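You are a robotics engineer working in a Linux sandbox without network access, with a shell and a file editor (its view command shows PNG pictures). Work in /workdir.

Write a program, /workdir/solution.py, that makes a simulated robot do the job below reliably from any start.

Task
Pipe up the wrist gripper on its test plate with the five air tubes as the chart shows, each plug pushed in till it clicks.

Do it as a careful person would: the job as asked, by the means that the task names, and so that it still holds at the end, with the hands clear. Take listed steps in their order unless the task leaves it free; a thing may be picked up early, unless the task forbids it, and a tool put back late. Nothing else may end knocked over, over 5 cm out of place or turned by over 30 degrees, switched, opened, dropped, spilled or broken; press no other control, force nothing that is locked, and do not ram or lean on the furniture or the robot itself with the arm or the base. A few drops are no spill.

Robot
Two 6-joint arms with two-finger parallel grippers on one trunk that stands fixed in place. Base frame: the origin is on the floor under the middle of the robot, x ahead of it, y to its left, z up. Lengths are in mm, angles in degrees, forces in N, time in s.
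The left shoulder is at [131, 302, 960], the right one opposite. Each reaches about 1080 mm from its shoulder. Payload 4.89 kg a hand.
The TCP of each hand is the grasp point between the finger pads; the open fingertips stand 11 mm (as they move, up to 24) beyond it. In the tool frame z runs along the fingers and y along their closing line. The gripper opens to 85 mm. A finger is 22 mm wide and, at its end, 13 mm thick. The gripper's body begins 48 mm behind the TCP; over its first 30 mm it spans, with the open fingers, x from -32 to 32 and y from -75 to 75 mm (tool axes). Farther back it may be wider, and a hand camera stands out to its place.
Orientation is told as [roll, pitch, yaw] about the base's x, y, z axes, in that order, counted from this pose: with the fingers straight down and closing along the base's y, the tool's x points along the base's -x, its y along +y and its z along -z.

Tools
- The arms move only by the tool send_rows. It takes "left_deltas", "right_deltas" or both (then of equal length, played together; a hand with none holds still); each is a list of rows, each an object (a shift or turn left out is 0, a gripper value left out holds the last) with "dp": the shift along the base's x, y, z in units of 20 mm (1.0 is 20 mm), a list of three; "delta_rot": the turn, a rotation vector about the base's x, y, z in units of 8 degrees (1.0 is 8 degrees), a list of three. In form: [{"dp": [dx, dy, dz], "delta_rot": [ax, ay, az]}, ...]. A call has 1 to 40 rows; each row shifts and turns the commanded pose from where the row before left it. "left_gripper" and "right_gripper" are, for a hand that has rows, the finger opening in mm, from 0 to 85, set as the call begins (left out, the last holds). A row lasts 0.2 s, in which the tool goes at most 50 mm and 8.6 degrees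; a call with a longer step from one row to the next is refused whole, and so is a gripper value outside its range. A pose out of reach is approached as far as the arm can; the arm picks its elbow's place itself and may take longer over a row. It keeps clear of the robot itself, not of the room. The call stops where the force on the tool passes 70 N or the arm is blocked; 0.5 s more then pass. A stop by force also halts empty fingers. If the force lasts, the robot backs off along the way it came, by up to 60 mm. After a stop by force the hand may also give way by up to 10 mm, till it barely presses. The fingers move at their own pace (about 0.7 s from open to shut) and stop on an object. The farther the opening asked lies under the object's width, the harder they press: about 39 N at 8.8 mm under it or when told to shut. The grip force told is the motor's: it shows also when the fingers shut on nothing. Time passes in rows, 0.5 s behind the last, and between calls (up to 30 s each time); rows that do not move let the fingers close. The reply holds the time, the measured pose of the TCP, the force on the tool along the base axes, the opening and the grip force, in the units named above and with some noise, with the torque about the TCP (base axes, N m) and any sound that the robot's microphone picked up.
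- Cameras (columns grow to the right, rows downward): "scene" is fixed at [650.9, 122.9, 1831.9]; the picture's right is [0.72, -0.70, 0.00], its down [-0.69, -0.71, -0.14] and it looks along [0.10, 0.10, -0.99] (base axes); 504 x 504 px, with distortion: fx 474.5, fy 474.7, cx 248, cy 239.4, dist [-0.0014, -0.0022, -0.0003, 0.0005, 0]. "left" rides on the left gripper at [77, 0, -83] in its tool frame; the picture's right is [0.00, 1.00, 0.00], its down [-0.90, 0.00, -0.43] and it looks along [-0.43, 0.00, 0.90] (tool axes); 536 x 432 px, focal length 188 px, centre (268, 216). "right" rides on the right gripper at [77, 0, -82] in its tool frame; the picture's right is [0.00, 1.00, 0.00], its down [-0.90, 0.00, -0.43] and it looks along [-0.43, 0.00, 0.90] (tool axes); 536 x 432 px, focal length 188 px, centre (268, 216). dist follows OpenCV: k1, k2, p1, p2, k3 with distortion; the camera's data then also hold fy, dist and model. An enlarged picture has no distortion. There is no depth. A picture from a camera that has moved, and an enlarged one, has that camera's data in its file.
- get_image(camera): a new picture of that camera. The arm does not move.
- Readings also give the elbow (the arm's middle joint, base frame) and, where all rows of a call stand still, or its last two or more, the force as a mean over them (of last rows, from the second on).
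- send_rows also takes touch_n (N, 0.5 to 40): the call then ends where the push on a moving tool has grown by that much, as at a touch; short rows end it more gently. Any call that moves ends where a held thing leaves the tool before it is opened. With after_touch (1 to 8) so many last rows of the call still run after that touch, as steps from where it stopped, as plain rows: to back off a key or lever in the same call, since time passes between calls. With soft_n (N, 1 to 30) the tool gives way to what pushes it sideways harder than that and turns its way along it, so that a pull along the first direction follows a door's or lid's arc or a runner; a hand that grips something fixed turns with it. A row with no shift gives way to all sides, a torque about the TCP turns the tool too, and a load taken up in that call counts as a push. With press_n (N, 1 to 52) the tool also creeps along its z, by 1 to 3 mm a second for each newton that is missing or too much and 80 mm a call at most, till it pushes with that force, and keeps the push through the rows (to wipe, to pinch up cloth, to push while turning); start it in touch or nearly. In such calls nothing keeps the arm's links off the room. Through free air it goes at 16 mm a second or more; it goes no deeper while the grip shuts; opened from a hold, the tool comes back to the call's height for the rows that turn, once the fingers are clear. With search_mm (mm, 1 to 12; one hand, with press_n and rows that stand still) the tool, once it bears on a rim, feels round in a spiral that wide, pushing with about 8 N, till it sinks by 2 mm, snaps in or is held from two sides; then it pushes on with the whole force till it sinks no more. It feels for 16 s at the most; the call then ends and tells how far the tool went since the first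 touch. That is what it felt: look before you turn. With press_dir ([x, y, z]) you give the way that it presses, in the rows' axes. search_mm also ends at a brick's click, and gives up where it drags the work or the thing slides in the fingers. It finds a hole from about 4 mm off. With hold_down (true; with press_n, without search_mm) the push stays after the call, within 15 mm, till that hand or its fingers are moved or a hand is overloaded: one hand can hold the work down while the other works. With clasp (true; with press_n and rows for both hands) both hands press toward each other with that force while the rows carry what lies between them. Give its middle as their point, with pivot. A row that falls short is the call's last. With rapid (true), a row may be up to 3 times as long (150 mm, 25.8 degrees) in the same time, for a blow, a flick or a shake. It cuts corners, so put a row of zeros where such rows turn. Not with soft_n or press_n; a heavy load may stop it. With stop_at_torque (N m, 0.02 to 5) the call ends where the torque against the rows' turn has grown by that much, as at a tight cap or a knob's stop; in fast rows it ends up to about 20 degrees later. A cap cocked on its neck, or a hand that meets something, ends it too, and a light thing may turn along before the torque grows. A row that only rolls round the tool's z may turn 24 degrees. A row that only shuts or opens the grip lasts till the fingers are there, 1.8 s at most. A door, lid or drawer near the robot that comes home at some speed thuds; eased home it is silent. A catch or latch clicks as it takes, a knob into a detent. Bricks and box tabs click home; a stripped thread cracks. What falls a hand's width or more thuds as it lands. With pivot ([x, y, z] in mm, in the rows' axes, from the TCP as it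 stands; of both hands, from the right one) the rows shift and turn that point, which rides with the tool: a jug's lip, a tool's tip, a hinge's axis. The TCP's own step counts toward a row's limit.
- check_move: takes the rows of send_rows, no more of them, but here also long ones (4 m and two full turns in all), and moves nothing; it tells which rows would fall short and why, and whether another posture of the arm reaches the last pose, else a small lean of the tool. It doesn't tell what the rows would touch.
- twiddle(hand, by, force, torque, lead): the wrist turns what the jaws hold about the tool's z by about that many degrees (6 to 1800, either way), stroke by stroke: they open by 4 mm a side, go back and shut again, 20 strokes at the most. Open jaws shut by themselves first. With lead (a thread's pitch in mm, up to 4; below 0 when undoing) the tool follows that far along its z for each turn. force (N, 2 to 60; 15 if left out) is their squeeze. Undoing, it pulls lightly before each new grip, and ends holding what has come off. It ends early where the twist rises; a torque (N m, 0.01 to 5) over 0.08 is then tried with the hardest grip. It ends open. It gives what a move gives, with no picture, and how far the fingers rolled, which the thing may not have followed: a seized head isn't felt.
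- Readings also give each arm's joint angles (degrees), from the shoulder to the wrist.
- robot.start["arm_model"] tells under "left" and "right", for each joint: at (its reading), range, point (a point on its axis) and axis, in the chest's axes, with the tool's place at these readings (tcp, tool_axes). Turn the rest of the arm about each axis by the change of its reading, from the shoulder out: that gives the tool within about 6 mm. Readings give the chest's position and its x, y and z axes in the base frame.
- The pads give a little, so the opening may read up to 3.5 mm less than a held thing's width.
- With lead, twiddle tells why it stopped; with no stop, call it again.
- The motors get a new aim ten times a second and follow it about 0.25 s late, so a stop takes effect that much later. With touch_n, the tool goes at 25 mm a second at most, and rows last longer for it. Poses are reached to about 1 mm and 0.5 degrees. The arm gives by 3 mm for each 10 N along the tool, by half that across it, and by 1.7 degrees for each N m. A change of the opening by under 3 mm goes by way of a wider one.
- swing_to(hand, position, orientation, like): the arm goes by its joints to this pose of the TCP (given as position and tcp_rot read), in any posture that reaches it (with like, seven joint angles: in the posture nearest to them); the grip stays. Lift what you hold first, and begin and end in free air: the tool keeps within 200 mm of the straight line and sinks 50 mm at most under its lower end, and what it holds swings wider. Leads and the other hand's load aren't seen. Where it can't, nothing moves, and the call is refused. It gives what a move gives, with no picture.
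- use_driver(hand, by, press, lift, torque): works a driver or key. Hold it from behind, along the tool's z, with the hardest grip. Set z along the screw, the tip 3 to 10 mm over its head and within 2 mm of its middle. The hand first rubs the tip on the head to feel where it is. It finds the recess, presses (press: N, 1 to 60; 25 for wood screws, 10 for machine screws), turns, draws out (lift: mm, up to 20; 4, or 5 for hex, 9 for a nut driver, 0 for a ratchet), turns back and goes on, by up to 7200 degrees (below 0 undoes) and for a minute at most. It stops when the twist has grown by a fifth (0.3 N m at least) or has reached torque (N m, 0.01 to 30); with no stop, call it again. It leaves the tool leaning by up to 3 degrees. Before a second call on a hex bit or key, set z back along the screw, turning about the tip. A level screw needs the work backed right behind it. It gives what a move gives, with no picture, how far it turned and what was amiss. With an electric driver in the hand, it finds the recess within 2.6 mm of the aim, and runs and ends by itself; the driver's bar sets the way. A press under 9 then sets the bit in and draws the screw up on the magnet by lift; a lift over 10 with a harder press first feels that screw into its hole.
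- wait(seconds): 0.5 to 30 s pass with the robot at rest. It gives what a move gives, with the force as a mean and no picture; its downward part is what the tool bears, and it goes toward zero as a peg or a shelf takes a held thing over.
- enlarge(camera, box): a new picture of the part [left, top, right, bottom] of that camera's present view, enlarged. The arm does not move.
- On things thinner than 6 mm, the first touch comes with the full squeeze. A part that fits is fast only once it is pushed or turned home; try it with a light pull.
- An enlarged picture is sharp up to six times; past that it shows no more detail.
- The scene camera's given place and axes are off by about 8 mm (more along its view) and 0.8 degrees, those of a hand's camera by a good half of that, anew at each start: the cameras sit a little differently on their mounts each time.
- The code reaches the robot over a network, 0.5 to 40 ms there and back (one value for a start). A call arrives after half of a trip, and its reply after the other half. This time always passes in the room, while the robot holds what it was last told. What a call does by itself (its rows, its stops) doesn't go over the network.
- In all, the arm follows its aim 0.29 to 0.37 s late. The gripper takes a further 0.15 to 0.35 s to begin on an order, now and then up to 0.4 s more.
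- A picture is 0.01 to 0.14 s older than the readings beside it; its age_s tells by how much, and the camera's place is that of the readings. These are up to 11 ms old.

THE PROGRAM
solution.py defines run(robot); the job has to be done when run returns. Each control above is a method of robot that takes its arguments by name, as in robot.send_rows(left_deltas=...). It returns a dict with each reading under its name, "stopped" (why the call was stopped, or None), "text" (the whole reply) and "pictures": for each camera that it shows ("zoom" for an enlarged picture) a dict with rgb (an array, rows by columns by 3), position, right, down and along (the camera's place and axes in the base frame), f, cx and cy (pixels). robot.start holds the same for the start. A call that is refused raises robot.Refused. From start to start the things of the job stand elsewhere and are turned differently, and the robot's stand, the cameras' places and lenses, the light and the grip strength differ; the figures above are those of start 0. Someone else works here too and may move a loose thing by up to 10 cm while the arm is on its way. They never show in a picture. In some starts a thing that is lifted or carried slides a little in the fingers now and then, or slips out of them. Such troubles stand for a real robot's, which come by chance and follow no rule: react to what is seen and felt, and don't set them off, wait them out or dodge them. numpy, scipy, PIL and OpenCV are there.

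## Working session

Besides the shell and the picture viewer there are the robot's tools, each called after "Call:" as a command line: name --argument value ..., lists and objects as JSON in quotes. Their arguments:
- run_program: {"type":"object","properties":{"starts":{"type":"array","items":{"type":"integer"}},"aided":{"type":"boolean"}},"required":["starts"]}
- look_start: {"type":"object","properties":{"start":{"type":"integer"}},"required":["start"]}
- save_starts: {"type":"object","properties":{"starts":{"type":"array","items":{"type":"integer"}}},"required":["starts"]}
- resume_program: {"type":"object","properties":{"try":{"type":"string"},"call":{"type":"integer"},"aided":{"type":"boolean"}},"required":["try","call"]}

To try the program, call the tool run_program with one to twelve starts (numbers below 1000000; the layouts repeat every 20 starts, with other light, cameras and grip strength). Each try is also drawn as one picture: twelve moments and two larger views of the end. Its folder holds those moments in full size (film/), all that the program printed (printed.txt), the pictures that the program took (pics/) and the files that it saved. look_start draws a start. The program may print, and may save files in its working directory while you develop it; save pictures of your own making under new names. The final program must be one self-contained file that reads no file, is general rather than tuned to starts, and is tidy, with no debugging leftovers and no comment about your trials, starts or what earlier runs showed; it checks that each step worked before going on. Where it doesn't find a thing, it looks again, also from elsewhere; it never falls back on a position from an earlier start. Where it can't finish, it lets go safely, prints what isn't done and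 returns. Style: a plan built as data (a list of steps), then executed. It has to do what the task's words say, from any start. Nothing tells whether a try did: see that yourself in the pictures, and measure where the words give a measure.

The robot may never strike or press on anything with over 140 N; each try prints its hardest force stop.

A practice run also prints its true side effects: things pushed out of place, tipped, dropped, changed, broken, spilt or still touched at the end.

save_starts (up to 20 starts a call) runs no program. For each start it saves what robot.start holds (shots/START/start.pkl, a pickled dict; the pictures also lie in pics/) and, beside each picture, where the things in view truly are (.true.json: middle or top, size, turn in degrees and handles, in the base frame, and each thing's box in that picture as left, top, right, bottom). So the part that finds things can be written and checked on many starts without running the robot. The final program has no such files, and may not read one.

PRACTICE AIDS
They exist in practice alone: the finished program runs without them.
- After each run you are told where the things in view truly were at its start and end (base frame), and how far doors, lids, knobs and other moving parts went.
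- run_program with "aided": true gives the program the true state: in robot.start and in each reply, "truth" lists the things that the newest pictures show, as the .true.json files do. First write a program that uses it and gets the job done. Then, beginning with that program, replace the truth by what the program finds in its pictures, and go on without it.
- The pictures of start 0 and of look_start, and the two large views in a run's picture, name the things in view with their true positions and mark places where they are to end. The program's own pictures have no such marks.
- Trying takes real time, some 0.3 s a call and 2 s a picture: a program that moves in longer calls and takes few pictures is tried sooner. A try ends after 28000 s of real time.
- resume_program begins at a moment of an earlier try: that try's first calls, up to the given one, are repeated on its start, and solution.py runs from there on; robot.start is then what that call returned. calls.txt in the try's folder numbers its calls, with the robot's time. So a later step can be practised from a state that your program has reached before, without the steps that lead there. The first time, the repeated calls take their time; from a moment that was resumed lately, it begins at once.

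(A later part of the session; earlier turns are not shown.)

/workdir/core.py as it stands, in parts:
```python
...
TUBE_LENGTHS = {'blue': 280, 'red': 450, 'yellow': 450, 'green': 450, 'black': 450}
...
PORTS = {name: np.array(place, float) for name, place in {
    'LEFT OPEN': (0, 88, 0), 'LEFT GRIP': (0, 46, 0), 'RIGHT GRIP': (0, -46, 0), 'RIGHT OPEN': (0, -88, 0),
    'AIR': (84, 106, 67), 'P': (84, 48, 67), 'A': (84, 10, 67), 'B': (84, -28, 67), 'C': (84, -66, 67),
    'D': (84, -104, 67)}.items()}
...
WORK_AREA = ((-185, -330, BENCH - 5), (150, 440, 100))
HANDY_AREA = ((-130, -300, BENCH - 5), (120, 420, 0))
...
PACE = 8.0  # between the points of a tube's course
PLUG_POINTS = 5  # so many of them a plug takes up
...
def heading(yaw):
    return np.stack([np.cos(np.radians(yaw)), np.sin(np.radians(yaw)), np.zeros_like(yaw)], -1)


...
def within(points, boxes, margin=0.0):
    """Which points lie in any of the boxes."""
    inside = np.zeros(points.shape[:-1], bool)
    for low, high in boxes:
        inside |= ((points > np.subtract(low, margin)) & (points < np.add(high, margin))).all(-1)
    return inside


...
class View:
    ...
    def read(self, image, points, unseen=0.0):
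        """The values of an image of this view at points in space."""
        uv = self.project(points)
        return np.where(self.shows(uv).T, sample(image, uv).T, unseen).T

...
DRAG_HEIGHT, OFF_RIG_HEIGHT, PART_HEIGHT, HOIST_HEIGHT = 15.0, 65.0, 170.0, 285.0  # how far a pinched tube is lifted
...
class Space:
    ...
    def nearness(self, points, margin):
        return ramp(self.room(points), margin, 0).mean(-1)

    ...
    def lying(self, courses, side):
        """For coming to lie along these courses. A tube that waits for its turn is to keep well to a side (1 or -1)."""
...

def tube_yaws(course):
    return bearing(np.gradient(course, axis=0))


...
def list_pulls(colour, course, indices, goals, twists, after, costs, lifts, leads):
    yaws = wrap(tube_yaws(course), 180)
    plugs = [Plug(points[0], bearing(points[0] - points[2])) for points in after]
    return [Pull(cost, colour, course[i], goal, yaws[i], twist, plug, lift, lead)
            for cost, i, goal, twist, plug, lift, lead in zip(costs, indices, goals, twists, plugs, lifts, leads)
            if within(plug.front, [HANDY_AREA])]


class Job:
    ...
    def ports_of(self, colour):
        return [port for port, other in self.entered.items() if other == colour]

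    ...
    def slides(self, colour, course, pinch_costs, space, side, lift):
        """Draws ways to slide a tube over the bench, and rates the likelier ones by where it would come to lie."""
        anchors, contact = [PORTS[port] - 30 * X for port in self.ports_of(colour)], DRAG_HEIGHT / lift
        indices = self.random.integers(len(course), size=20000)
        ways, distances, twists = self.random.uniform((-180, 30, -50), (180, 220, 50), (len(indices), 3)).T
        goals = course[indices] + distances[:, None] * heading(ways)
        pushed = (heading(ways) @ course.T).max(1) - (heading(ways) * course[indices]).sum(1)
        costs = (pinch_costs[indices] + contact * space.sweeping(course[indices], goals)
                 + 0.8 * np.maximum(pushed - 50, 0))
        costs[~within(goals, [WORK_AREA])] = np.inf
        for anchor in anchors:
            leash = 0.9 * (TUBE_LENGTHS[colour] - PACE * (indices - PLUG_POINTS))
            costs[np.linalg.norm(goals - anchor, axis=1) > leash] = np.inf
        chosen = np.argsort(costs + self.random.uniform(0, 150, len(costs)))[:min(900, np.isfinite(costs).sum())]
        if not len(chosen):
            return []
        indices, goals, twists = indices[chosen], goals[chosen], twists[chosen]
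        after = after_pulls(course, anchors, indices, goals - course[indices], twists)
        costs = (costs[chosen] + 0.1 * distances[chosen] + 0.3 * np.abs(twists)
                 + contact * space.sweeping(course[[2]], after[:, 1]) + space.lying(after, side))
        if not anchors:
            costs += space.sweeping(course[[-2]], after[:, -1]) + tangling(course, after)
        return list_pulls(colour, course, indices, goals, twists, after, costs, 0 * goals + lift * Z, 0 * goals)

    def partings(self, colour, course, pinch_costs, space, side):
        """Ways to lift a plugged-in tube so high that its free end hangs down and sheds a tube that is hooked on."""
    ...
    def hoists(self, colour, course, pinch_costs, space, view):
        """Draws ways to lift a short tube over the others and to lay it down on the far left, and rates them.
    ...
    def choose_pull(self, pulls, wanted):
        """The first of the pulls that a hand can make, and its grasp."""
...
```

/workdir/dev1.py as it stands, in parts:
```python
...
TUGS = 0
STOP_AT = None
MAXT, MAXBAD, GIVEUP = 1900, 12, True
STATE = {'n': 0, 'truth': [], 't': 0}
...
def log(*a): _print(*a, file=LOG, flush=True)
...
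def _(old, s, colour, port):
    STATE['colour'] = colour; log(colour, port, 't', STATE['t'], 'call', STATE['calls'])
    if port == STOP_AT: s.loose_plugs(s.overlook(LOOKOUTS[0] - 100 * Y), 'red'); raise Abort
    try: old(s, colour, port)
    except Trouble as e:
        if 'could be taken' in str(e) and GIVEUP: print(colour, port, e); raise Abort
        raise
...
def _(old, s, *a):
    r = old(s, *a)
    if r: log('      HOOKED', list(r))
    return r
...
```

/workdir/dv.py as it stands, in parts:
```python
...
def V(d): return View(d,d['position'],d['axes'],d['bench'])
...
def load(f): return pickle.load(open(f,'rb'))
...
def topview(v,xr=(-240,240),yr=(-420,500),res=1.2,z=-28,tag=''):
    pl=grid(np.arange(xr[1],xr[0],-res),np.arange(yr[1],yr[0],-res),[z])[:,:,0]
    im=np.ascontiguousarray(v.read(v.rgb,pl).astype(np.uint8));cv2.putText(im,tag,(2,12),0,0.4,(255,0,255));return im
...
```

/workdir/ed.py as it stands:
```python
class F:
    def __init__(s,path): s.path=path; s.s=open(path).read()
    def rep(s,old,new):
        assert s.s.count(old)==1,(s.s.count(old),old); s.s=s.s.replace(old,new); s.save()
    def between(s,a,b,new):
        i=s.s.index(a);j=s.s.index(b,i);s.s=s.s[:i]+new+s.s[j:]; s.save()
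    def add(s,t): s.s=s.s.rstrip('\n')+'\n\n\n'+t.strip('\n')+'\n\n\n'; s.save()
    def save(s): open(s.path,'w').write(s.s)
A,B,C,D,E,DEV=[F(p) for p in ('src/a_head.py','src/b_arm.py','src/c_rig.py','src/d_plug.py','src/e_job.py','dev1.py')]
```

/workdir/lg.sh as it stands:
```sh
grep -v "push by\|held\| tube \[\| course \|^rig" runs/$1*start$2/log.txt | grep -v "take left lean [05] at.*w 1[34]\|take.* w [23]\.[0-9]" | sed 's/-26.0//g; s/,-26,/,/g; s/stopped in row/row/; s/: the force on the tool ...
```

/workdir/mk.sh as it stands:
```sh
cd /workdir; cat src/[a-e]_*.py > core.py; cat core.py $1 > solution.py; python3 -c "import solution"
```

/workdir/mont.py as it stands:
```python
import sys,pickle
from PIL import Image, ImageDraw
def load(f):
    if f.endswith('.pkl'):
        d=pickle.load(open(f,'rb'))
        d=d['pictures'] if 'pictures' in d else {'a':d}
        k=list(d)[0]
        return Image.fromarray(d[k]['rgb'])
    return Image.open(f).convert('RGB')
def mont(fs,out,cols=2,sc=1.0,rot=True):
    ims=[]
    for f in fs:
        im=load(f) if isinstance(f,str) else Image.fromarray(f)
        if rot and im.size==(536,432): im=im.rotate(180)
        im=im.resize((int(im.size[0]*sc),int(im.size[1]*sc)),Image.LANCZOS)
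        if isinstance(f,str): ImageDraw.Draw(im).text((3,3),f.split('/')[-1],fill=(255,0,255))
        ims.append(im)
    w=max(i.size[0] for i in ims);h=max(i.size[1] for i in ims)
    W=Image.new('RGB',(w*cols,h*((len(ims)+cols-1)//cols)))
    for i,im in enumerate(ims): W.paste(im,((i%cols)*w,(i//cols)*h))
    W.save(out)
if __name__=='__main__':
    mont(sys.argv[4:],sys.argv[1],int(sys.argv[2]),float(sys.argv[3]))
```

```bash
cd /workdir && python3 - <<'EOF'
from ed import *
DEV.rep("STOP_AT = None","STOP_AT = 'LEFT OPEN'")
DEV.rep("    if port == STOP_AT:","    if STOP_AT and (port == STOP_AT or port == 'LEFT GRIP' and 'hooked' in STATE):")
DEV.rep("    if r: log('      HOOKED', list(r))","    if r: log('      HOOKED', list(r)); STATE['hooked'] = 1")
DEV.rep("MAXT, MAXBAD, GIVEUP = 1900, 12, True","MAXT, MAXBAD, GIVEUP = 620, 12, True")
EOF
sh mk.sh dev1.py; rm -f log.txt
```

```text
(no output)
```

Call:
run_program --starts '[11,31,51,71,91,111,311,351,300]' --aided true

```text
start 11: the program ran to its end; ended at 386 s after 236 calls; force stops 0; side effects: none; picture: runs/049_start11/film.png
truly, at the start (base frame, mm): blue air tube middle [882.0, 504.0, 743.0]; blue tube plug middle [965.0, 532.0, 747.0], turned -76.0 degrees; blue tube plug middle [974.0, 495.0, 747.0], turned -76.0 degrees; red air tube middle [776.0, 456.0, 743.0]; red tube plug middle [901.0, 478.0, 747.0], turned -89.0 degrees; red tube plug middle [900.0, 440.0, 747.0], turned -92.0 degrees; yellow air tube middle [832.0, 428.0, 744.0]; yellow tube plug middle [954.0, 401.0, 747.0], turned -111.0 degrees; yellow tube plug middle [939.0, 361.0, 747.0], turned -116.0 degrees; green air tube middle [668.0, -58.0, 743.0]; green tube plug middle [774.0, 18.0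, 747.0], turned -63.0 degrees; green tube plug middle [791.0, -16.0, 747.0], turned -63.0 degrees; black air tube middle [796.0, -44.0, 743.0]; black tube plug middle [928.0, -23.0, 747.0], turned -88.0 degrees; black tube plug middle [929.0, -61.0, 747.0], turned -88.0 degrees; white element middle [725.0, -265.0, 776.0], turned -90.0 degrees
truly, at the end (base frame, mm): blue air tube middle [882.0, 504.0, 743.0]; blue tube plug middle [965.0, 532.0, 747.0], turned -76.0 degrees; blue tube plug middle [974.0, 495.0, 747.0], turned -76.0 degrees; red air tube middle [688.0, 248.0, 749.0]; red tube plug middle [755.0, 417.0, 747.0], turned -32.0 degrees; red tube plug middle [808.0, 134.0, 773.0], turned -90.0 degrees; yellow air tube middle [762.0, 179.0, 781.0]; yellow tube plug middle [892.0, 152.0, 840.0], turned -90.0 degrees; yellow tube plug middle [807.0, 92.0, 773.0], turned -91.0 degrees; green air tube middle [668.0, -58.0, 743.0]; green tube plug middle [774.0, 18.0, 747.0], turned -63.0 degrees; green tube plug middle [791.0, -16.0, 747.0], turned -63.0 degrees; black air tube middle [796.0, -44.0, 743.0]; black tube plug middle [928.0, -23.0, 747.0], turned -88.0 degrees; black tube plug middle [929.0, -61.0, 747.0], turned -88.0 degrees; star knob middle [745.0, -380.0, 887.0], turned -90.0 degrees
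ABORT
clicked 3 heard 3 real 572 cpu 37

start 31: the program ran to its end; ended at 394 s after 232 calls; force stops 0; side effects: none; picture: runs/049_start31/film.png
truly, at the start (base frame, mm): blue air tube middle [881.0, 504.0, 743.0]; blue tube plug middle [965.0, 532.0, 747.0], turned -76.0 degrees; blue tube plug middle [974.0, 495.0, 747.0], turned -76.0 degrees; red air tube middle [776.0, 456.0, 743.0]; red tube plug middle [901.0, 479.0, 747.0], turned -89.0 degrees; red tube plug middle [900.0, 441.0, 747.0], turned -92.0 degrees; yellow air tube middle [832.0, 429.0, 744.0]; yellow tube plug middle [954.0, 401.0, 747.0], turned -111.0 degrees; yellow tube plug middle [939.0, 361.0, 747.0], turned -116.0 degrees; green air tube middle [668.0, -57.0, 743.0]; green tube plug middle [774.0, 18.0, 747.0], turned -63.0 degrees; green tube plug middle [791.0, -16.0, 747.0], turned -63.0 degrees; black air tube middle [796.0, -44.0, 743.0]; black tube plug middle [928.0, -23.0, 747.0], turned -88.0 degrees; black tube plug middle [929.0, -61.0, 747.0], turned -88.0 degrees; knurled collet nut middle [680.0, 704.0, 753.0], turned 180.0 degrees
truly, at the end (base frame, mm): blue air tube middle [881.0, 504.0, 743.0]; blue tube plug middle [965.0, 532.0, 747.0], turned -76.0 degrees; blue tube plug middle [974.0, 495.0, 747.0], turned -76.0 degrees; red air tube middle [689.0, 237.0, 749.0]; red tube plug middle [761.0, 396.0, 747.0], turned -30.0 degrees; red tube plug middle [808.0, 134.0, 773.0], turned -90.0 degrees; yellow air tube middle [757.0, 175.0, 780.0]; yellow tube plug middle [892.0, 152.0, 840.0], turned -90.0 degrees; yellow tube plug middle [808.0, 92.0, 773.0], turned -91.0 degrees; green air tube middle [668.0, -57.0, 743.0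]; green tube plug middle [774.0, 18.0, 747.0], turned -63.0 degrees; green tube plug middle [791.0, -16.0, 747.0], turned -63.0 degrees; black air tube middle [796.0, -44.0, 743.0]; black tube plug middle [928.0, -23.0, 747.0], turned -88.0 degrees; black tube plug middle [929.0, -61.0, 747.0], turned -88.0 degrees; star knob middle [745.0, -380.0, 887.0], turned -90.0 degrees
ABORT
clicked 3 heard 3 real 570 cpu 37

start 51: the program ran to its end; ended at 399 s after 240 calls; force stops 0; side effects: none; picture: runs/049_start51/film.png
truly, at the start (base frame, mm): blue air tube middle [881.0, 504.0, 743.0]; blue tube plug middle [965.0, 532.0, 747.0], turned -76.0 degrees; blue tube plug middle [974.0, 495.0, 747.0], turned -76.0 degrees; red air tube middle [776.0, 456.0, 743.0]; red tube plug middle [901.0, 479.0, 747.0], turned -89.0 degrees; red tube plug middle [900.0, 441.0, 747.0], turned -92.0 degrees; yellow air tube middle [832.0, 429.0, 744.0]; yellow tube plug middle [954.0, 401.0, 747.0], turned -111.0 degrees; yellow tube plug middle [939.0, 361.0, 747.0], turned -116.0 degrees; green air tube middle [668.0, -57.0, 743.0]; green tube plug middle [774.0, 18.0, 747.0], turned -63.0 degrees; green tube plug middle [791.0, -16.0, 747.0], turned -63.0 degrees; black air tube middle [796.0, -44.0, 743.0]; black tube plug middle [928.0, -23.0, 747.0], turned -88.0 degrees; black tube plug middle [929.0, -61.0, 747.0], turned -88.0 degrees; knurled collet nut middle [680.0, 704.0, 753.0], turned 180.0 degrees
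truly, at the end (base frame, mm): blue air tube middle [881.0, 504.0, 743.0]; blue tube plug middle [965.0, 532.0, 747.0], turned -76.0 degrees; blue tube plug middle [974.0, 495.0, 747.0], turned -76.0 degrees; red air tube middle [691.0, 239.0, 749.0]; red tube plug middle [779.0, 389.0, 747.0], turned -42.0 degrees; red tube plug middle [808.0, 134.0, 773.0], turned -90.0 degrees; yellow air tube middle [746.0, 156.0, 777.0]; yellow tube plug middle [892.0, 152.0, 840.0], turned -90.0 degrees; yellow tube plug middle [808.0, 92.0, 773.0], turned -90.0 degrees; green air tube middle [668.0, -57.0, 743.0]; green tube plug middle [774.0, 18.0, 747.0], turned -63.0 degrees; green tube plug middle [791.0, -16.0, 747.0], turned -63.0 degrees; black air tube middle [796.0, -44.0, 743.0]; black tube plug middle [928.0, -23.0, 747.0], turned -88.0 degrees; black tube plug middle [929.0, -61.0, 747.0], turned -88.0 degrees; star knob middle [745.0, -380.0, 887.0], turned -90.0 degrees
ABORT
clicked 3 heard 3 real 593 cpu 35

start 71: the program ran to its end; ended at 399 s after 234 calls; force stops 0; side effects: none; picture: runs/049_start71/film.png
truly, at the start (base frame, mm): blue air tube middle [882.0, 504.0, 743.0]; blue tube plug middle [965.0, 532.0, 747.0], turned -76.0 degrees; blue tube plug middle [974.0, 495.0, 747.0], turned -76.0 degrees; red air tube middle [776.0, 456.0, 743.0]; red tube plug middle [901.0, 478.0, 747.0], turned -89.0 degrees; red tube plug middle [900.0, 440.0, 747.0], turned -92.0 degrees; yellow air tube middle [832.0, 428.0, 744.0]; yellow tube plug middle [954.0, 401.0, 747.0], turned -111.0 degrees; yellow tube plug middle [939.0, 361.0, 747.0], turned -116.0 degrees; green air tube middle [668.0, -58.0, 743.0]; green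 tube plug middle [774.0, 18.0, 747.0], turned -63.0 degrees; green tube plug middle [791.0, -16.0, 747.0], turned -63.0 degrees; black air tube middle [796.0, -44.0, 743.0]; black tube plug middle [928.0, -23.0, 747.0], turned -88.0 degrees; black tube plug middle [929.0, -61.0, 747.0], turned -88.0 degrees; knurled collet nut middle [680.0, 704.0, 753.0], turned 180.0 degrees
truly, at the end (base frame, mm): blue air tube middle [881.0, 505.0, 743.0]; blue tube plug middle [965.0, 532.0, 747.0], turned -76.0 degrees; blue tube plug middle [973.0, 495.0, 747.0], turned -76.0 degrees; red air tube middle [704.0, 255.0, 748.0]; red tube plug middle [792.0, 418.0, 747.0], turned -40.0 degrees; red tube plug middle [808.0, 134.0, 773.0], turned -90.0 degrees; yellow air tube middle [756.0, 171.0, 781.0]; yellow tube plug middle [892.0, 152.0, 840.0], turned -90.0 degrees; yellow tube plug middle [808.0, 92.0, 773.0], turned -91.0 degrees; green air tube middle [668.0, -58.0, 743.0]; green tube plug middle [774.0, 18.0, 747.0], turned -63.0 degrees; green tube plug middle [791.0, -16.0, 747.0], turned -63.0 degrees; black air tube middle [796.0, -44.0, 743.0]; black tube plug middle [928.0, -23.0, 747.0], turned -88.0 degrees; black tube plug middle [929.0, -61.0, 747.0], turned -88.0 degrees; star knob middle [745.0, -380.0, 887.0], turned -90.0 degrees
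ABORT
clicked 3 heard 3 real 581 cpu 41

start 91: the program ran to its end; ended at 480 s after 288 calls; force stops 0; side effects: none; picture: runs/049_start91/film.png
truly, at the start (base frame, mm): blue air tube middle [882.0, 504.0, 743.0]; blue tube plug middle [965.0, 532.0, 747.0], turned -76.0 degrees; blue tube plug middle [974.0, 495.0, 747.0], turned -76.0 degrees; red air tube middle [776.0, 456.0, 743.0]; red tube plug middle [901.0, 478.0, 747.0], turned -89.0 degrees; red tube plug middle [900.0, 440.0, 747.0], turned -92.0 degrees; yellow air tube middle [832.0, 428.0, 744.0]; yellow tube plug middle [954.0, 401.0, 747.0], turned -111.0 degrees; yellow tube plug middle [939.0, 361.0, 747.0], turned -116.0 degrees; green air tube middle [668.0, -58.0, 743.0]; green tube plug middle [774.0, 18.0, 747.0], turned -63.0 degrees; green tube plug middle [791.0, -16.0, 747.0], turned -63.0 degrees; black air tube middle [796.0, -44.0, 743.0]; black tube plug middle [928.0, -23.0, 747.0], turned -88.0 degrees; black tube plug middle [929.0, -61.0, 747.0], turned -88.0 degrees; knurled collet nut middle [680.0, 704.0, 753.0], turned 180.0 degrees
truly, at the end (base frame, mm): blue air tube middle [882.0, 504.0, 743.0]; blue tube plug middle [965.0, 532.0, 747.0], turned -76.0 degrees; blue tube plug middle [974.0, 495.0, 747.0], turned -76.0 degrees; red air tube middle [665.0, 209.0, 750.0]; red tube plug middle [706.0, 371.0, 747.0], turned -27.0 degrees; red tube plug middle [808.0, 134.0, 773.0], turned -90.0 degrees; yellow air tube middle [763.0, 178.0, 780.0]; yellow tube plug middle [892.0, 152.0, 840.0], turned -90.0 degrees; yellow tube plug middle [808.0, 92.0, 773.0], turned -91.0 degrees; green air tube middle [668.0, -58.0, 743.0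]; green tube plug middle [774.0, 18.0, 747.0], turned -63.0 degrees; green tube plug middle [791.0, -16.0, 747.0], turned -63.0 degrees; black air tube middle [796.0, -44.0, 743.0]; black tube plug middle [928.0, -23.0, 747.0], turned -88.0 degrees; black tube plug middle [929.0, -61.0, 747.0], turned -88.0 degrees; star knob middle [745.0, -380.0, 887.0], turned -90.0 degrees
[355s n29] The red tube to RIGHT GRIP: the left hand did not get to its place.
ABORT
clicked 3 heard 3 real 698 cpu 43

start 111: the program ran to its end; ended at 348 s after 208 calls; force stops 0; side effects: none; picture: runs/049_start111/film.png
truly, at the start (base frame, mm): blue air tube middle [882.0, 504.0, 743.0]; blue tube plug middle [965.0, 532.0, 747.0], turned -76.0 degrees; blue tube plug middle [974.0, 495.0, 747.0], turned -76.0 degrees; red air tube middle [776.0, 456.0, 743.0]; red tube plug middle [901.0, 478.0, 747.0], turned -89.0 degrees; red tube plug middle [900.0, 440.0, 747.0], turned -92.0 degrees; yellow air tube middle [832.0, 428.0, 744.0]; yellow tube plug middle [954.0, 401.0, 747.0], turned -111.0 degrees; yellow tube plug middle [939.0, 361.0, 747.0], turned -116.0 degrees; green air tube middle [668.0, -58.0, 743.0]; green tube plug middle [774.0, 18.0, 747.0], turned -63.0 degrees; green tube plug middle [791.0, -16.0, 747.0], turned -63.0 degrees; black air tube middle [796.0, -44.0, 743.0]; black tube plug middle [928.0, -23.0, 747.0], turned -88.0 degrees; black tube plug middle [929.0, -61.0, 747.0], turned -88.0 degrees; white element middle [725.0, -265.0, 776.0], turned -90.0 degrees
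truly, at the end (base frame, mm): blue air tube middle [882.0, 504.0, 743.0]; blue tube plug middle [965.0, 532.0, 747.0], turned -76.0 degrees; blue tube plug middle [974.0, 495.0, 747.0], turned -76.0 degrees; red air tube middle [689.0, 234.0, 750.0]; red tube plug middle [774.0, 385.0, 747.0], turned -42.0 degrees; red tube plug middle [808.0, 134.0, 773.0], turned -90.0 degrees; yellow air tube middle [763.0, 180.0, 778.0]; yellow tube plug middle [892.0, 152.0, 840.0], turned -90.0 degrees; yellow tube plug middle [808.0, 92.0, 773.0], turned -91.0 degrees; green air tube middle [668.0, -58.0, 743.0]; green tube plug middle [774.0, 18.0, 747.0], turned -63.0 degrees; green tube plug middle [791.0, -16.0, 747.0], turned -63.0 degrees; black air tube middle [796.0, -44.0, 743.0]; black tube plug middle [928.0, -23.0, 747.0], turned -88.0 degrees; black tube plug middle [929.0, -61.0, 747.0], turned -88.0 degrees; star knob middle [745.0, -380.0, 887.0], turned -90.0 degrees
ABORT
clicked 3 heard 3 real 493 cpu 30

start 311: the program ran to its end; ended at 308 s after 172 calls; force stops 0; side effects: none; picture: runs/049_start311/film.png
truly, at the start (base frame, mm): blue air tube middle [882.0, 504.0, 743.0]; blue tube plug middle [965.0, 532.0, 747.0], turned -76.0 degrees; blue tube plug middle [974.0, 495.0, 747.0], turned -76.0 degrees; red air tube middle [776.0, 456.0, 743.0]; red tube plug middle [901.0, 478.0, 747.0], turned -89.0 degrees; red tube plug middle [900.0, 440.0, 747.0], turned -92.0 degrees; yellow air tube middle [832.0, 428.0, 744.0]; yellow tube plug middle [954.0, 401.0, 747.0], turned -111.0 degrees; yellow tube plug middle [939.0, 361.0, 747.0], turned -116.0 degrees; green air tube middle [668.0, -58.0, 743.0]; green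 tube plug middle [774.0, 18.0, 747.0], turned -63.0 degrees; green tube plug middle [791.0, -16.0, 747.0], turned -63.0 degrees; black air tube middle [796.0, -44.0, 743.0]; black tube plug middle [928.0, -23.0, 747.0], turned -88.0 degrees; black tube plug middle [929.0, -61.0, 747.0], turned -88.0 degrees
truly, at the end (base frame, mm): blue air tube middle [882.0, 504.0, 743.0]; blue tube plug middle [965.0, 532.0, 747.0], turned -76.0 degrees; blue tube plug middle [974.0, 495.0, 747.0], turned -76.0 degrees; red air tube middle [693.0, 249.0, 750.0]; red tube plug middle [759.0, 424.0, 747.0], turned -29.0 degrees; red tube plug middle [808.0, 134.0, 773.0], turned -90.0 degrees; yellow air tube middle [761.0, 178.0, 779.0]; yellow tube plug middle [892.0, 152.0, 840.0], turned -90.0 degrees; yellow tube plug middle [808.0, 92.0, 773.0], turned -91.0 degrees; green air tube middle [668.0, -58.0, 743.0]; green tube plug middle [774.0, 18.0, 747.0], turned -63.0 degrees; green tube plug middle [791.0, -16.0, 747.0], turned -63.0 degrees; black air tube middle [796.0, -44.0, 743.0]; black tube plug middle [928.0, -23.0, 747.0], turned -88.0 degrees; black tube plug middle [929.0, -61.0, 747.0], turned -88.0 degrees; star knob middle [745.0, -380.0, 887.0], turned -90.0 degrees
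ABORT
clicked 3 heard 3 real 487 cpu 23

start 351: the program ran to its end; ended at 363 s after 219 calls; force stops 0; side effects: none; picture: runs/049_start351/film.png
truly, at the start (base frame, mm): blue air tube middle [882.0, 504.0, 743.0]; blue tube plug middle [965.0, 532.0, 747.0], turned -76.0 degrees; blue tube plug middle [974.0, 495.0, 747.0], turned -76.0 degrees; red air tube middle [776.0, 456.0, 743.0]; red tube plug middle [901.0, 478.0, 747.0], turned -89.0 degrees; red tube plug middle [900.0, 440.0, 747.0], turned -92.0 degrees; yellow air tube middle [832.0, 428.0, 744.0]; yellow tube plug middle [954.0, 401.0, 747.0], turned -111.0 degrees; yellow tube plug middle [939.0, 361.0, 747.0], turned -116.0 degrees; green air tube middle [668.0, -58.0, 743.0]; green tube plug middle [774.0, 18.0, 747.0], turned -63.0 degrees; green tube plug middle [791.0, -16.0, 747.0], turned -63.0 degrees; black air tube middle [796.0, -44.0, 743.0]; black tube plug middle [928.0, -23.0, 747.0], turned -88.0 degrees; black tube plug middle [929.0, -61.0, 747.0], turned -88.0 degrees; white element middle [725.0, -265.0, 776.0], turned -90.0 degrees
truly, at the end (base frame, mm): blue air tube middle [882.0, 504.0, 743.0]; blue tube plug middle [965.0, 532.0, 747.0], turned -76.0 degrees; blue tube plug middle [974.0, 495.0, 747.0], turned -76.0 degrees; red air tube middle [677.0, 225.0, 750.0]; red tube plug middle [742.0, 386.0, 747.0], turned -35.0 degrees; red tube plug middle [808.0, 134.0, 773.0], turned -90.0 degrees; yellow air tube middle [778.0, 193.0, 779.0]; yellow tube plug middle [892.0, 152.0, 840.0], turned -90.0 degrees; yellow tube plug middle [807.0, 92.0, 773.0], turned -91.0 degrees; green air tube middle [668.0, -58.0, 743.0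]; green tube plug middle [774.0, 18.0, 747.0], turned -63.0 degrees; green tube plug middle [791.0, -16.0, 747.0], turned -63.0 degrees; black air tube middle [796.0, -44.0, 743.0]; black tube plug middle [928.0, -23.0, 747.0], turned -88.0 degrees; black tube plug middle [929.0, -61.0, 747.0], turned -88.0 degrees; star knob middle [745.0, -380.0, 887.0], turned -90.0 degrees
ABORT
clicked 3 heard 3 real 534 cpu 31

start 300: the program ran to its end; ended at 542 s after 329 calls; force stops 0; side effects: none; picture: runs/049_start300/film.png
truly, at the start (base frame, mm): blue air tube middle [732.0, 520.0, 743.0]; blue tube plug middle [818.0, 548.0, 747.0], turned -84.0 degrees; blue tube plug middle [822.0, 510.0, 747.0], turned -84.0 degrees; red air tube middle [864.0, 475.0, 743.0]; red tube plug middle [988.0, 495.0, 747.0], turned -90.0 degrees; red tube plug middle [988.0, 457.0, 747.0], turned -90.0 degrees; yellow air tube middle [725.0, 432.0, 743.0]; yellow tube plug middle [847.0, 403.0, 747.0], turned -112.0 degrees; yellow tube plug middle [833.0, 367.0, 747.0], turned -112.0 degrees; green air tube middle [860.0, -14.0, 745.0]; green tube plug middle [981.0, 19.0, 747.0], turned -87.0 degrees; green tube plug middle [995.0, -24.0, 747.0], turned -87.0 degrees; black air tube middle [878.0, -56.0, 744.0]; black tube plug middle [1011.0, -96.0, 747.0], turned -114.0 degrees; black tube plug middle [986.0, -130.0, 747.0], turned -109.0 degrees; star knob middle [745.0, -380.0, 887.0], turned -90.0 degrees
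truly, at the end (base frame, mm): blue air tube middle [732.0, 521.0, 743.0]; blue tube plug middle [818.0, 548.0, 747.0], turned -84.0 degrees; blue tube plug middle [822.0, 510.0, 747.0], turned -84.0 degrees; red air tube middle [685.0, 234.0, 748.0]; red tube plug middle [759.0, 394.0, 747.0], turned -37.0 degrees; red tube plug middle [808.0, 134.0, 773.0], turned -90.0 degrees; yellow air tube middle [755.0, 167.0, 775.0]; yellow tube plug middle [892.0, 152.0, 840.0], turned -90.0 degrees; yellow tube plug middle [808.0, 92.0, 773.0], turned -90.0 degrees; green air tube middle [742.0, 135.0, 776.0]; green tube plug middle [808.0, 226.0, 773.0], turned -90.0 degrees; green tube plug middle [892.0, 114.0, 840.0], turned -90.0 degrees; black air tube middle [731.0, -13.0, 744.0]; black tube plug middle [833.0, -115.0, 747.0], turned -144.0 degrees; black tube plug middle [741.0, -151.0, 747.0], turned -163.0 degrees; star knob middle [745.0, -380.0, 887.0], turned -90.0 degrees
ABORT
clicked 5 heard 5 real 794 cpu 57
```

```bash
cd /workdir && for s in 11 91 111 351 300; do echo "== $s"; sh lg.sh 049 $s 130 | grep -v "over\|close\|^wide\|covering" | sed 's/lift \[ 0. 0. *\([0-9]*\).\]/L\1/; s/ -3[01]\.[0-9 ]*\]/]/' | tr '\n' ';' | sed 's/; /;/g'; echo; done; GAP=4 YMIN=100 python3 ov.py 049/11:85-240 049/91:85-300 049/351:85-240
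```

```text
== 11
yellow RIGHT OPEN t 56.0 call 37;pull 1240 yellow left cost 158 [ 4.5 230.5] -> [-182.8 128.4] twist 33 L15 plug (-28,158,y12);HOOKED ['yellow', 'red'];red RIGHT GRIP t 133.8 call 84;HOOKED ['red', 'yellow'];PART ['yellow'];pull 563 yellow left cost 840 [-44.2 152.5 -27. ] -> [-171.5 191. ] twist -44 L170 plug (-47,187,y1);pull 1705 red left cost 100 [-66.9 152.4] -> [-53.4 242.3] twist -4 L15 plug (78,216,y-8);pull 1659 red left cost 21 [-87. 262.1] -> [-178.3 331.2] twist -8 L15 plug (19,231,y-16);pull 1544 red left cost 224 [-35.2 253.8 -29. ] -> [-33.2 190.6] twist -1 L15 plug (23,192,y-1);take left lean 0 at [-35.3 254.3 -8.9] err [ 0.1 -0.5 0.4] w 1.8 slack 3.5;pull 1639 red left cost 11 [-65. 196.4] -> [-82.9 274.4] twist -3 L15 plug (3,264,y-6);yellow B t 337.2 call 202;green LEFT GRIP t 383.0 call 233;
== 91
yellow RIGHT OPEN t 57.7 call 37;pull 1234 yellow left cost 158 [ 4.4 230.2] -> [-182.9 128.1] twist 33 L15 plug (-30,157,y11);HOOKED ['yellow', 'red'];red RIGHT GRIP t 135.9 call 82;HOOKED ['red', 'yellow'];PART ['yellow'];pull 587 yellow left cost 714 [-46.2 144.3 -29. ] -> [-173.6 189.7] twist -34 L170 plug (-50,195,y7);pull 1697 red left cost 89 [-26.6 151.9] -> [-51.4 263.2] twist -37 L15 plug (38,210,y-27);pull 1658 red left cost 28 [-171.4 251.] -> [-182.2 356.7] twist 0 L15 plug (14,221,y-39);pull 1419 red left cost 46 [-179.2 281.6] -> [-167.1 394.8] twist 18 L15 plug (-37,259,y-60);pull 1689 yellow left cost 461 [-134.2 219.4 -25. ] -> [-30.1 209.9] twist -42 L15 plug (66,243,y18);STOP 355.1 call 207 row 6 (left hand);!! The red tube to RIGHT GRIP: the left hand did not get to its place.;yellow B t 359.8 call 209;red RIGHT GRIP t 399.7 call 235;pull 883 red left cost 62 [-149.9 51.5] -> [-173.4 -17.5] twist -50 L15 plug (-52,150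,y53);green LEFT GRIP t 477.2 call 285;
== 111
yellow RIGHT OPEN t 53.9 call 33;pull 1225 yellow left cost 80 [ 21.7 226.4] -> [-183.8 150.6] twist 46 L15 plug (-42,186,y17);HOOKED ['yellow', 'red'];red RIGHT GRIP t 128.8 call 76;HOOKED ['red', 'yellow'];PART ['yellow'];pull 572 yellow left cost 880 [-66.8 119.1] -> [-22.2 119.9] twist -41 L170 plug (113,214,y34);pull 869 red left cost 55 [-113. 158.8] -> [-173.2 266.8] twist 7 L15 plug (15,200,y-22);yellow B t 247.4 call 142;pull 540 yellow left cost 373 [-28.4 136. -25. ] -> [-51.5 173.1] twist 43 L15 plug (93,211,y19);STOP 276.9 call 162 row 2 (left hand);STOP 320.9 call 192 row 11 (left hand);green LEFT GRIP t 344.6 call 205;
== 351
yellow RIGHT OPEN t 57.1 call 37;pull 1211 yellow left cost 160 [ 4.5 230.3] -> [-182.7 128.2] twist 33 L15 plug (-28,157,y12);HOOKED ['yellow', 'red'];red RIGHT GRIP t 134.0 call 82;HOOKED ['red', 'yellow'];PART ['yellow'];pull 595 yellow left cost 795 [-99.5 121. -27. ] -> [-46. 138.1] twist -44 L170 plug (102,210,y28);pull 880 red left cost 96 [-129. 167.5] -> [-153.8 201.9] twist 47 L15 plug (32,198,y-7);pull 843 red left cost 137 [-121.6 243.8] -> [-167. 413.8] twist -46 L15 plug (-57,262,y-35);yellow B t 284.3 call 168;pull 681 yellow left cost 52 [-30.9 156.] -> [-13.9 214.5] twist 17 L15 plug (120,208,y10);green LEFT GRIP t 360.2 call 216;
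== 300
yellow RIGHT OPEN t 53.6 call 33;red RIGHT GRIP t 99.5 call 63;yellow B t 144.7 call 92;green LEFT GRIP t 189.7 call 123;pull 317 green left cost 672 [ 29. -218.1] -> [ -96.4 -285.8] twist -34 L15 plug (93,-188,y12);pull 1130 green left cost 183 [ -78.5 -216.3] -> [-147.1 -111.9] twist -49 L15 plug (1,-191,y-26);pull 1439 black left cost 45 [ -51.7 -261.9] -> [ -97.7 -329.5] twist 6 L15 plug (93,-287,y-4);green C t 334.8 call 208;pull 1167 black left cost 50 [ -74.3 -245.6] -> [-121.6 -317.2] twist 18 L15 plug (83,-279,y2);pull 1046 black left cost 36 [-119.1 -240.5] -> [-164.7 -324.4] twist 5 L15 plug (78,-286,y-1);pull 1281 black left cost 36 [-148.2 -256.5] -> [-184.3 -311.8] twist 12 L15 plug (51,-280,y1);pull 1127 black left cost 42 [-133.5 -287.2] -> [-157.2 -327. ] twist 28 L15 plug (35,-287,y-3);pull 923 black left cost 40 [-153.6 -277.] -> [-178.7 -327.3] twist 4 L15 plug (39,-298,y-10);black LEFT OPEN t 538.9 call 326;
23
```

View /workdir/v/a.png

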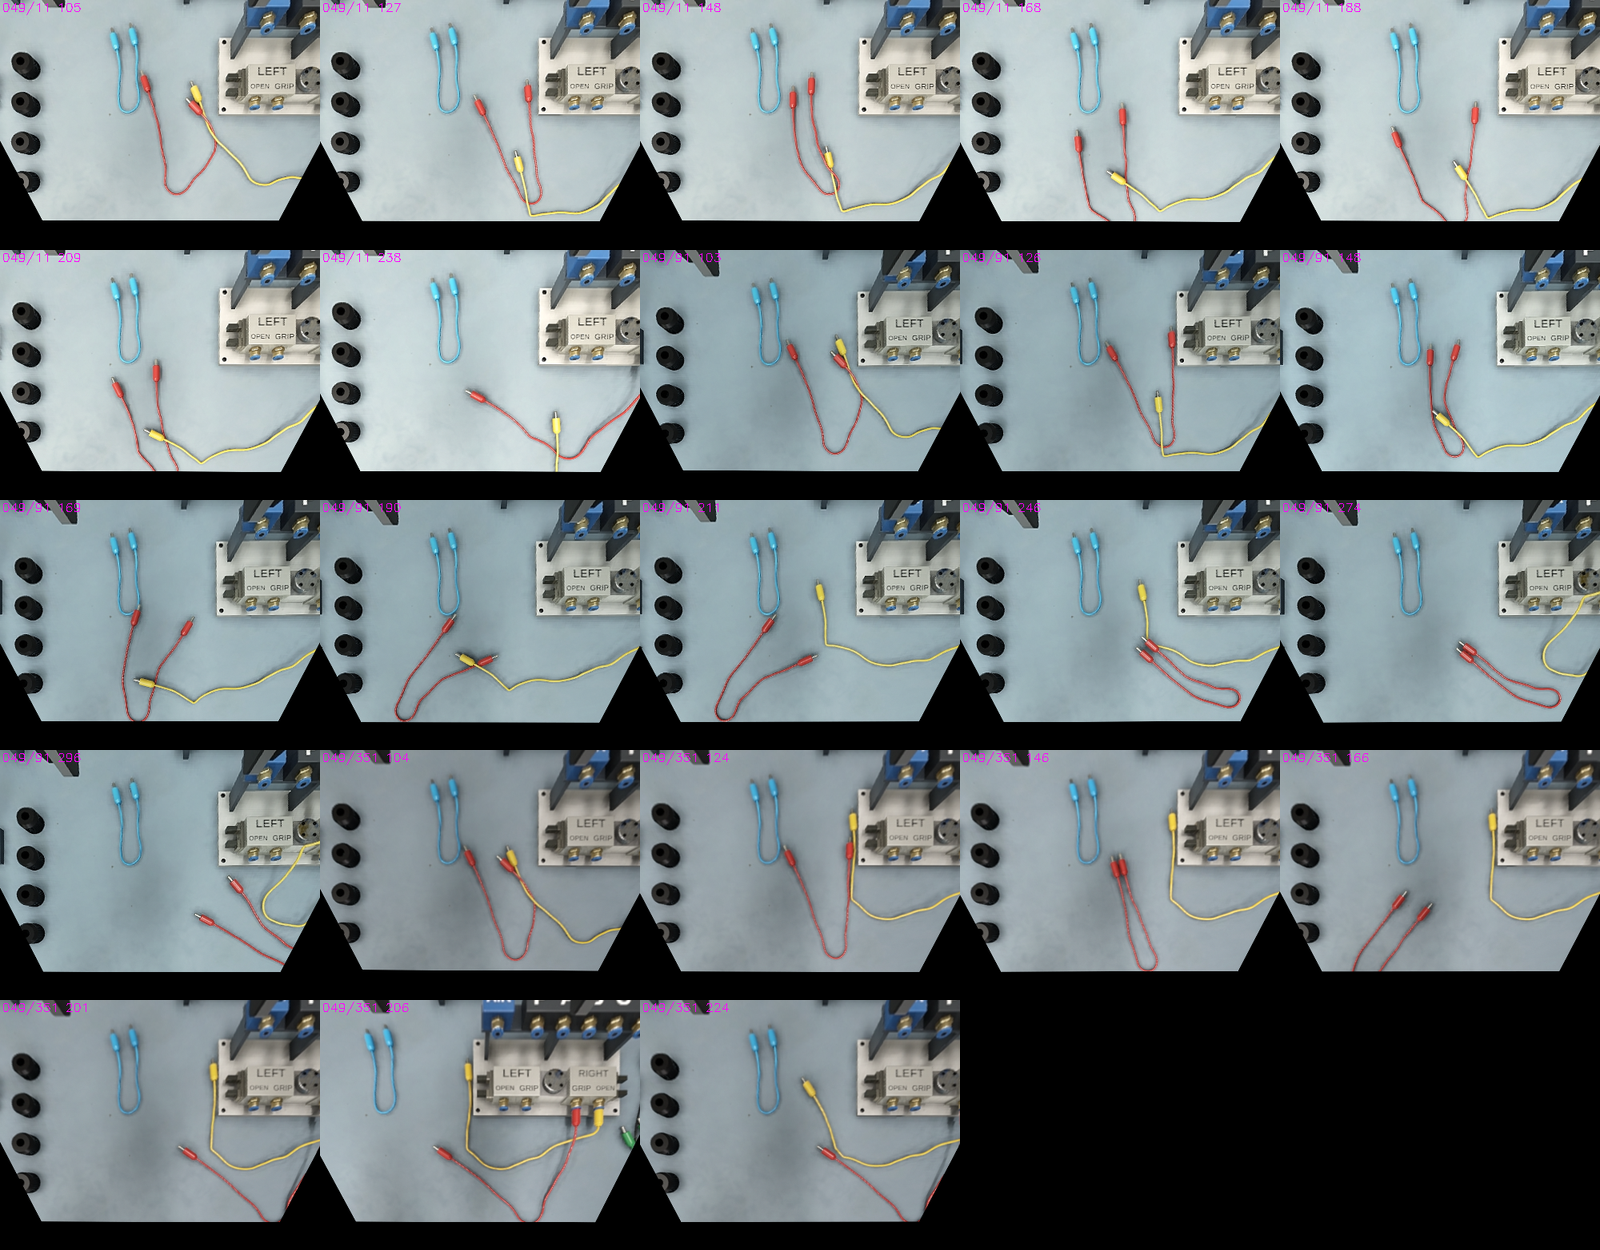

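```bash
cd /workdir && for s in 11 31 51 71 91 111 311 351; do echo -n "$s: part $(grep -c PART runs/049_start$s/log.txt) hooked $(grep -c HOOKED runs/049_start$s/log.txt) pulls $(grep -c ' pull ' runs/049_start$s/log.txt); "; done; echo; grep -n -B14 -A3 "did not get" runs/049_start91/log.txt | cut -c1-190; sed -n 188,210p runs/049_start91/calls.txt | tr '\n' ';'; grep -h -B3 "did not get to its" runs/0[34]*/log.txt | cut -c1-150 | head -40
```

```text
11: part 1 hooked 2 pulls 6; 31: part 1 hooked 2 pulls 6; 51: part 2 hooked 3 pulls 6; 71: part 1 hooked 2 pulls 6; 91: part 1 hooked 2 pulls 7; 111: part 1 hooked 2 pulls 4; 311: part 2 hooked 3 pulls 3; 351: part 1 hooked 2 pulls 5; 
47-   22 tube [-179.2  281.6  -31. ] -5 (array([-179.2,  282.1,  -31. ]), np.float64(-9.000000000000227))
48-      take left lean 0 at [-179.2  282.1   -8.9] err [-0.3  0.1  0.7] w 3.3 slack 1.5
49-   23 over (-8,319,-26,y-30,s1.09) (-86,239,-26,y-60,s1.02) | true (-9,317,-26,y-36) (-87,236,-26,y-66)
50-      covering ['yellow']
51-   24 course red 61 -5
52-   25 course yellow 32 -21
53-      pull 1689 yellow left cost 461 [-134.2  219.4  -25. ] -> [-30.1 209.9] twist -42 lift [ 0.  0. 15.] plug (66,243,-26,y18)
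54-   26 tube [-134.2  219.4  -25. ] 45 (array([-135.3,  220.5,  -25. ]), np.float64(45.0))
55-      take left lean 0 at [-135.3  220.5   -8.9] err [0.8 0.6 0.2] w 2.5 slack 7.5
56-   27 over (-5,317,-26,y-30,s1.08) (-85,238,-26,y-60,s1.05) | true (-9,317,-26,y-36) (-86,236,-26,y-66)
57-   28 close (-86.1,236.1,-26.0) y-66 p0.0 | true (-85.7,236.0,-25.8) y-66 p0.0 crowd 0.000
58-      take left lean 0 at [-92.4 250.3  -8.5] err [-0.2  0.6  0.1] w 14.1 slack 4.8
59-   29 held (16.1,-0.0,-17.6) y0 p-0.1 | est (15.3,-0.1,-16.6) y-0 p-1.5 0.93 | true (15.9,-0.5,-17.6) y0 p-0.2 w 14.1
60-      STOP 355.1 call 207 stopped in row 6 (left hand): the force on the tool changed by as much as was asked; the commanded pose now li
61:!! The red tube to RIGHT GRIP: the left hand did not get to its place.
62-yellow B t 359.8 call 209
63-   30 over (60,222,-26,y15,s1.15) | true (60,220,-26,y12)
64-   31 close (60.2,220.4,-26.0) y12 p0.0 | true (59.9,220.1,-25.8) y12 p0.0 crowd 0.000
188 326.0 s send_rows;189 327.8 s send_rows;190 329.1 s send_rows;191 330.3 s send_rows;192 332.7 s send_rows;193 334.1 s send_rows;194 336.5 s send_rows;195 339.5 s send_rows;196 340.4 s send_rows;197 342.2 s send_rows;198 342.2 s enlarge;199 343.4 s send_rows;200 344.4 s send_rows;201 345.4 s send_rows;202 346.4 s send_rows;203 347.5 s send_rows;204 348.7 s send_rows;205 352.1 s send_rows;206 353.1 s send_rows;207 355.1 s send_rows;208 358.0 s send_rows;209 359.8 s send_rows;210 360.6 s send_rows;      take left lean 0 at [-92.4 250.3  -8.5] err [-0.2  0.6  0.1] w 14.1 slack 4.8
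   29 held (16.1,-0.0,-17.6) y0 p-0.1 | est (15.3,-0.1,-16.6) y-0 p-1.5 0.93 | true (15.9,-0.5,-17.6) y0 p-0.2 w 14.1
      STOP 355.1 call 207 stopped in row 6 (left hand): the force on the tool changed by as much as was asked; the commanded pose now li
!! The red tube to RIGHT GRIP: the left hand did not get to its place.
```

```bash
cd /workdir && cat > pt.py <<'EOF'
import os;os.environ['OMP_NUM_THREADS']='1';os.environ['OPENBLAS_NUM_THREADS']='1'
from dv import *
import re
class R: start=pickle.load(open(glob.glob('shots/11/start.pkl')[0],'rb'))
ims=[]
for run in sorted(glob.glob('runs/049*')):
    L=open(run+'/log.txt').read().split('\n')
    for k,l in enumerate(L):
        if 'PART' not in l: continue
        n=int(L[k+1].split()[0]);d=load(f'{run}/{n:03d}_course.pkl')
        j=Job(R);j.frame.origin,j.frame.axes,j.left.mount,j.right.mount,*_=load(run+'/calib.pkl');j.arms.append(j.right);j.entered=d['entered']
        views=[V(v) for v in d['views']];course=d['courses'][0]
        pulls=sorted(j.pulls(d['colour'],course,views,True,True),key=lambda p:p.cost)
        p,g=j.choose_pull(pulls,'red')
        v=views[0];y=200;im=topview(v,yr=(y-240,y+240),xr=(-230,170),res=1.6,tag=run[-8:]+(' %.0f'%p.cost if p else ' none'))
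        px=lambda p:(int((y+240-p[1])/1.6),int((170-p[0])/1.6))
        if p:
            cv2.circle(im,px(p.point),3,(255,0,255));cv2.line(im,px(p.goal),px(p.plug.front),(255,255,255),2)
        ims.append(im)
mont(ims,'v/a.png',5,1,rot=False)
EOF
python3 - <<'EOF'
from ed import *
E.between("    def partings(","    def hoists(",'''    def partings(self, colour, course, pinch_costs, space, side):
        """Ways to lift a plugged-in tube so high that its free end hangs down and sheds a tube that is hooked on."""
        def is_slack(point, index):
            span = np.linalg.norm(point + PART_HEIGHT * Z - PORTS[self.ports_of(colour)[0]] + 30 * X, axis=-1)
            return span < 0.9 * (TUBE_LENGTHS[colour] - PACE * (index - PLUG_POINTS))

        indices = np.arange(len(course))
        misfit = np.abs(PACE * indices - 140)  # so long an end hangs steeply, and yet clears the bench
        pinch_costs = np.where((misfit < 55) & is_slack(course, indices), pinch_costs + misfit, np.inf)
        pulls = self.slides(colour, course, pinch_costs, space, side, PART_HEIGHT)
        for pull in pulls:
            pull.lead = 50 * heading(pull.plug.yaw)  # the hanging plug lands first and stays there
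            pull.cost += 600 * space.nearness(np.linspace(pull.goal, pull.plug.front), 30)
        return [pull for pull in pulls if is_slack(pull.goal + pull.lead, cdist([pull.point], course).argmin())]

''')
EOF
cat src/[a-e]_*.py > core.py; ls shots | head -30 | tr '\n' ' '; time python3 pt.py
```

```text
0 1 10 100 101 102 103 104 105 106 107 108 109 11 110 111 112 113 114 115 12 13 14 15 16 17 18 19 2 27 
real	0m24.974s
user	0m23.685s
sys	0m0.862s
```

View /workdir/v/a.png

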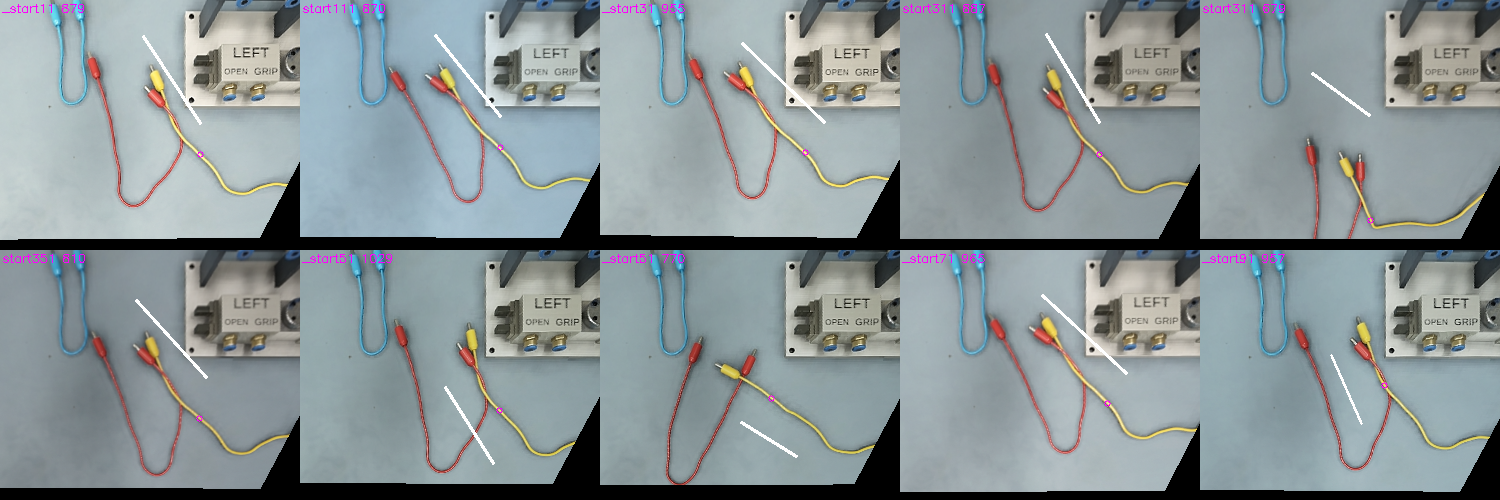

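```bash
cd /workdir && python3 - <<'EOF'
from ed import *
E.between("    def partings(","    def hoists(",'''    def partings(self, colour, course, pinch_costs, space, side):
        """Draws ways to lift a plugged-in tube so high that its free end hangs down and sheds a tube that is hooked
        on, and rates them by where that end would come to lie."""
        indices = self.random.integers(11, 25, 8000).clip(max=len(course) - 1)
        shifts = self.random.uniform((-150, -150, 0), (150, 150, 0), (len(indices), 3))
        goals, twists = course[indices] + shifts, self.random.uniform(-50, 50, len(indices))
        ahead = heading(tube_yaws(course)[indices] + 180 + twists)
        leads, lifts = 50 * ahead, 0 * goals + PART_HEIGHT * Z  # the hanging plug lands first and stays there
        after = np.linspace(goals + PACE * indices[:, None] * ahead, goals, 9, axis=1)
        costs = (pinch_costs[indices] + np.abs(PACE * indices - 140) + 0.2 * np.linalg.norm(shifts, axis=1)
                 + 0.6 * np.abs(twists) + space.lying(after, side) + 600 * space.nearness(after, 12))
        anchor, leash = PORTS[self.ports_of(colour)[0]] - 30 * X, leashes(colour, indices)
        for place in (course[indices], goals + leads):
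            costs[(np.linalg.norm(place + lifts - anchor, axis=1) > leash) | ~within(place, [WORK_AREA])] = np.inf
        return list_pulls(colour, course, indices, goals, twists, after, costs, lifts, leads)

''')
E.rep('''            leash = 0.9 * (TUBE_LENGTHS[colour] - PACE * (indices - PLUG_POINTS))
            costs[np.linalg.norm(goals - anchor, axis=1) > leash] = np.inf
''','''            costs[np.linalg.norm(goals - anchor, axis=1) > leashes(colour, indices)] = np.inf
''')
E.rep('''def tube_yaws(course):''','''def leashes(colour, indices):
    """How far from its plugged-in end a tube may be taken by these points of its free course."""
    return 0.9 * (TUBE_LENGTHS[colour] - PACE * (indices - PLUG_POINTS))


def tube_yaws(course):''')
E.rep("            if within(plug.front, [HANDY_AREA])]","            if np.isfinite(cost) and within(plug.front, [HANDY_AREA])]")
EOF
cat src/[a-e]_*.py > core.py; time python3 pt.py
```

```text
real	0m10.561s
user	0m9.956s
sys	0m0.297s
```

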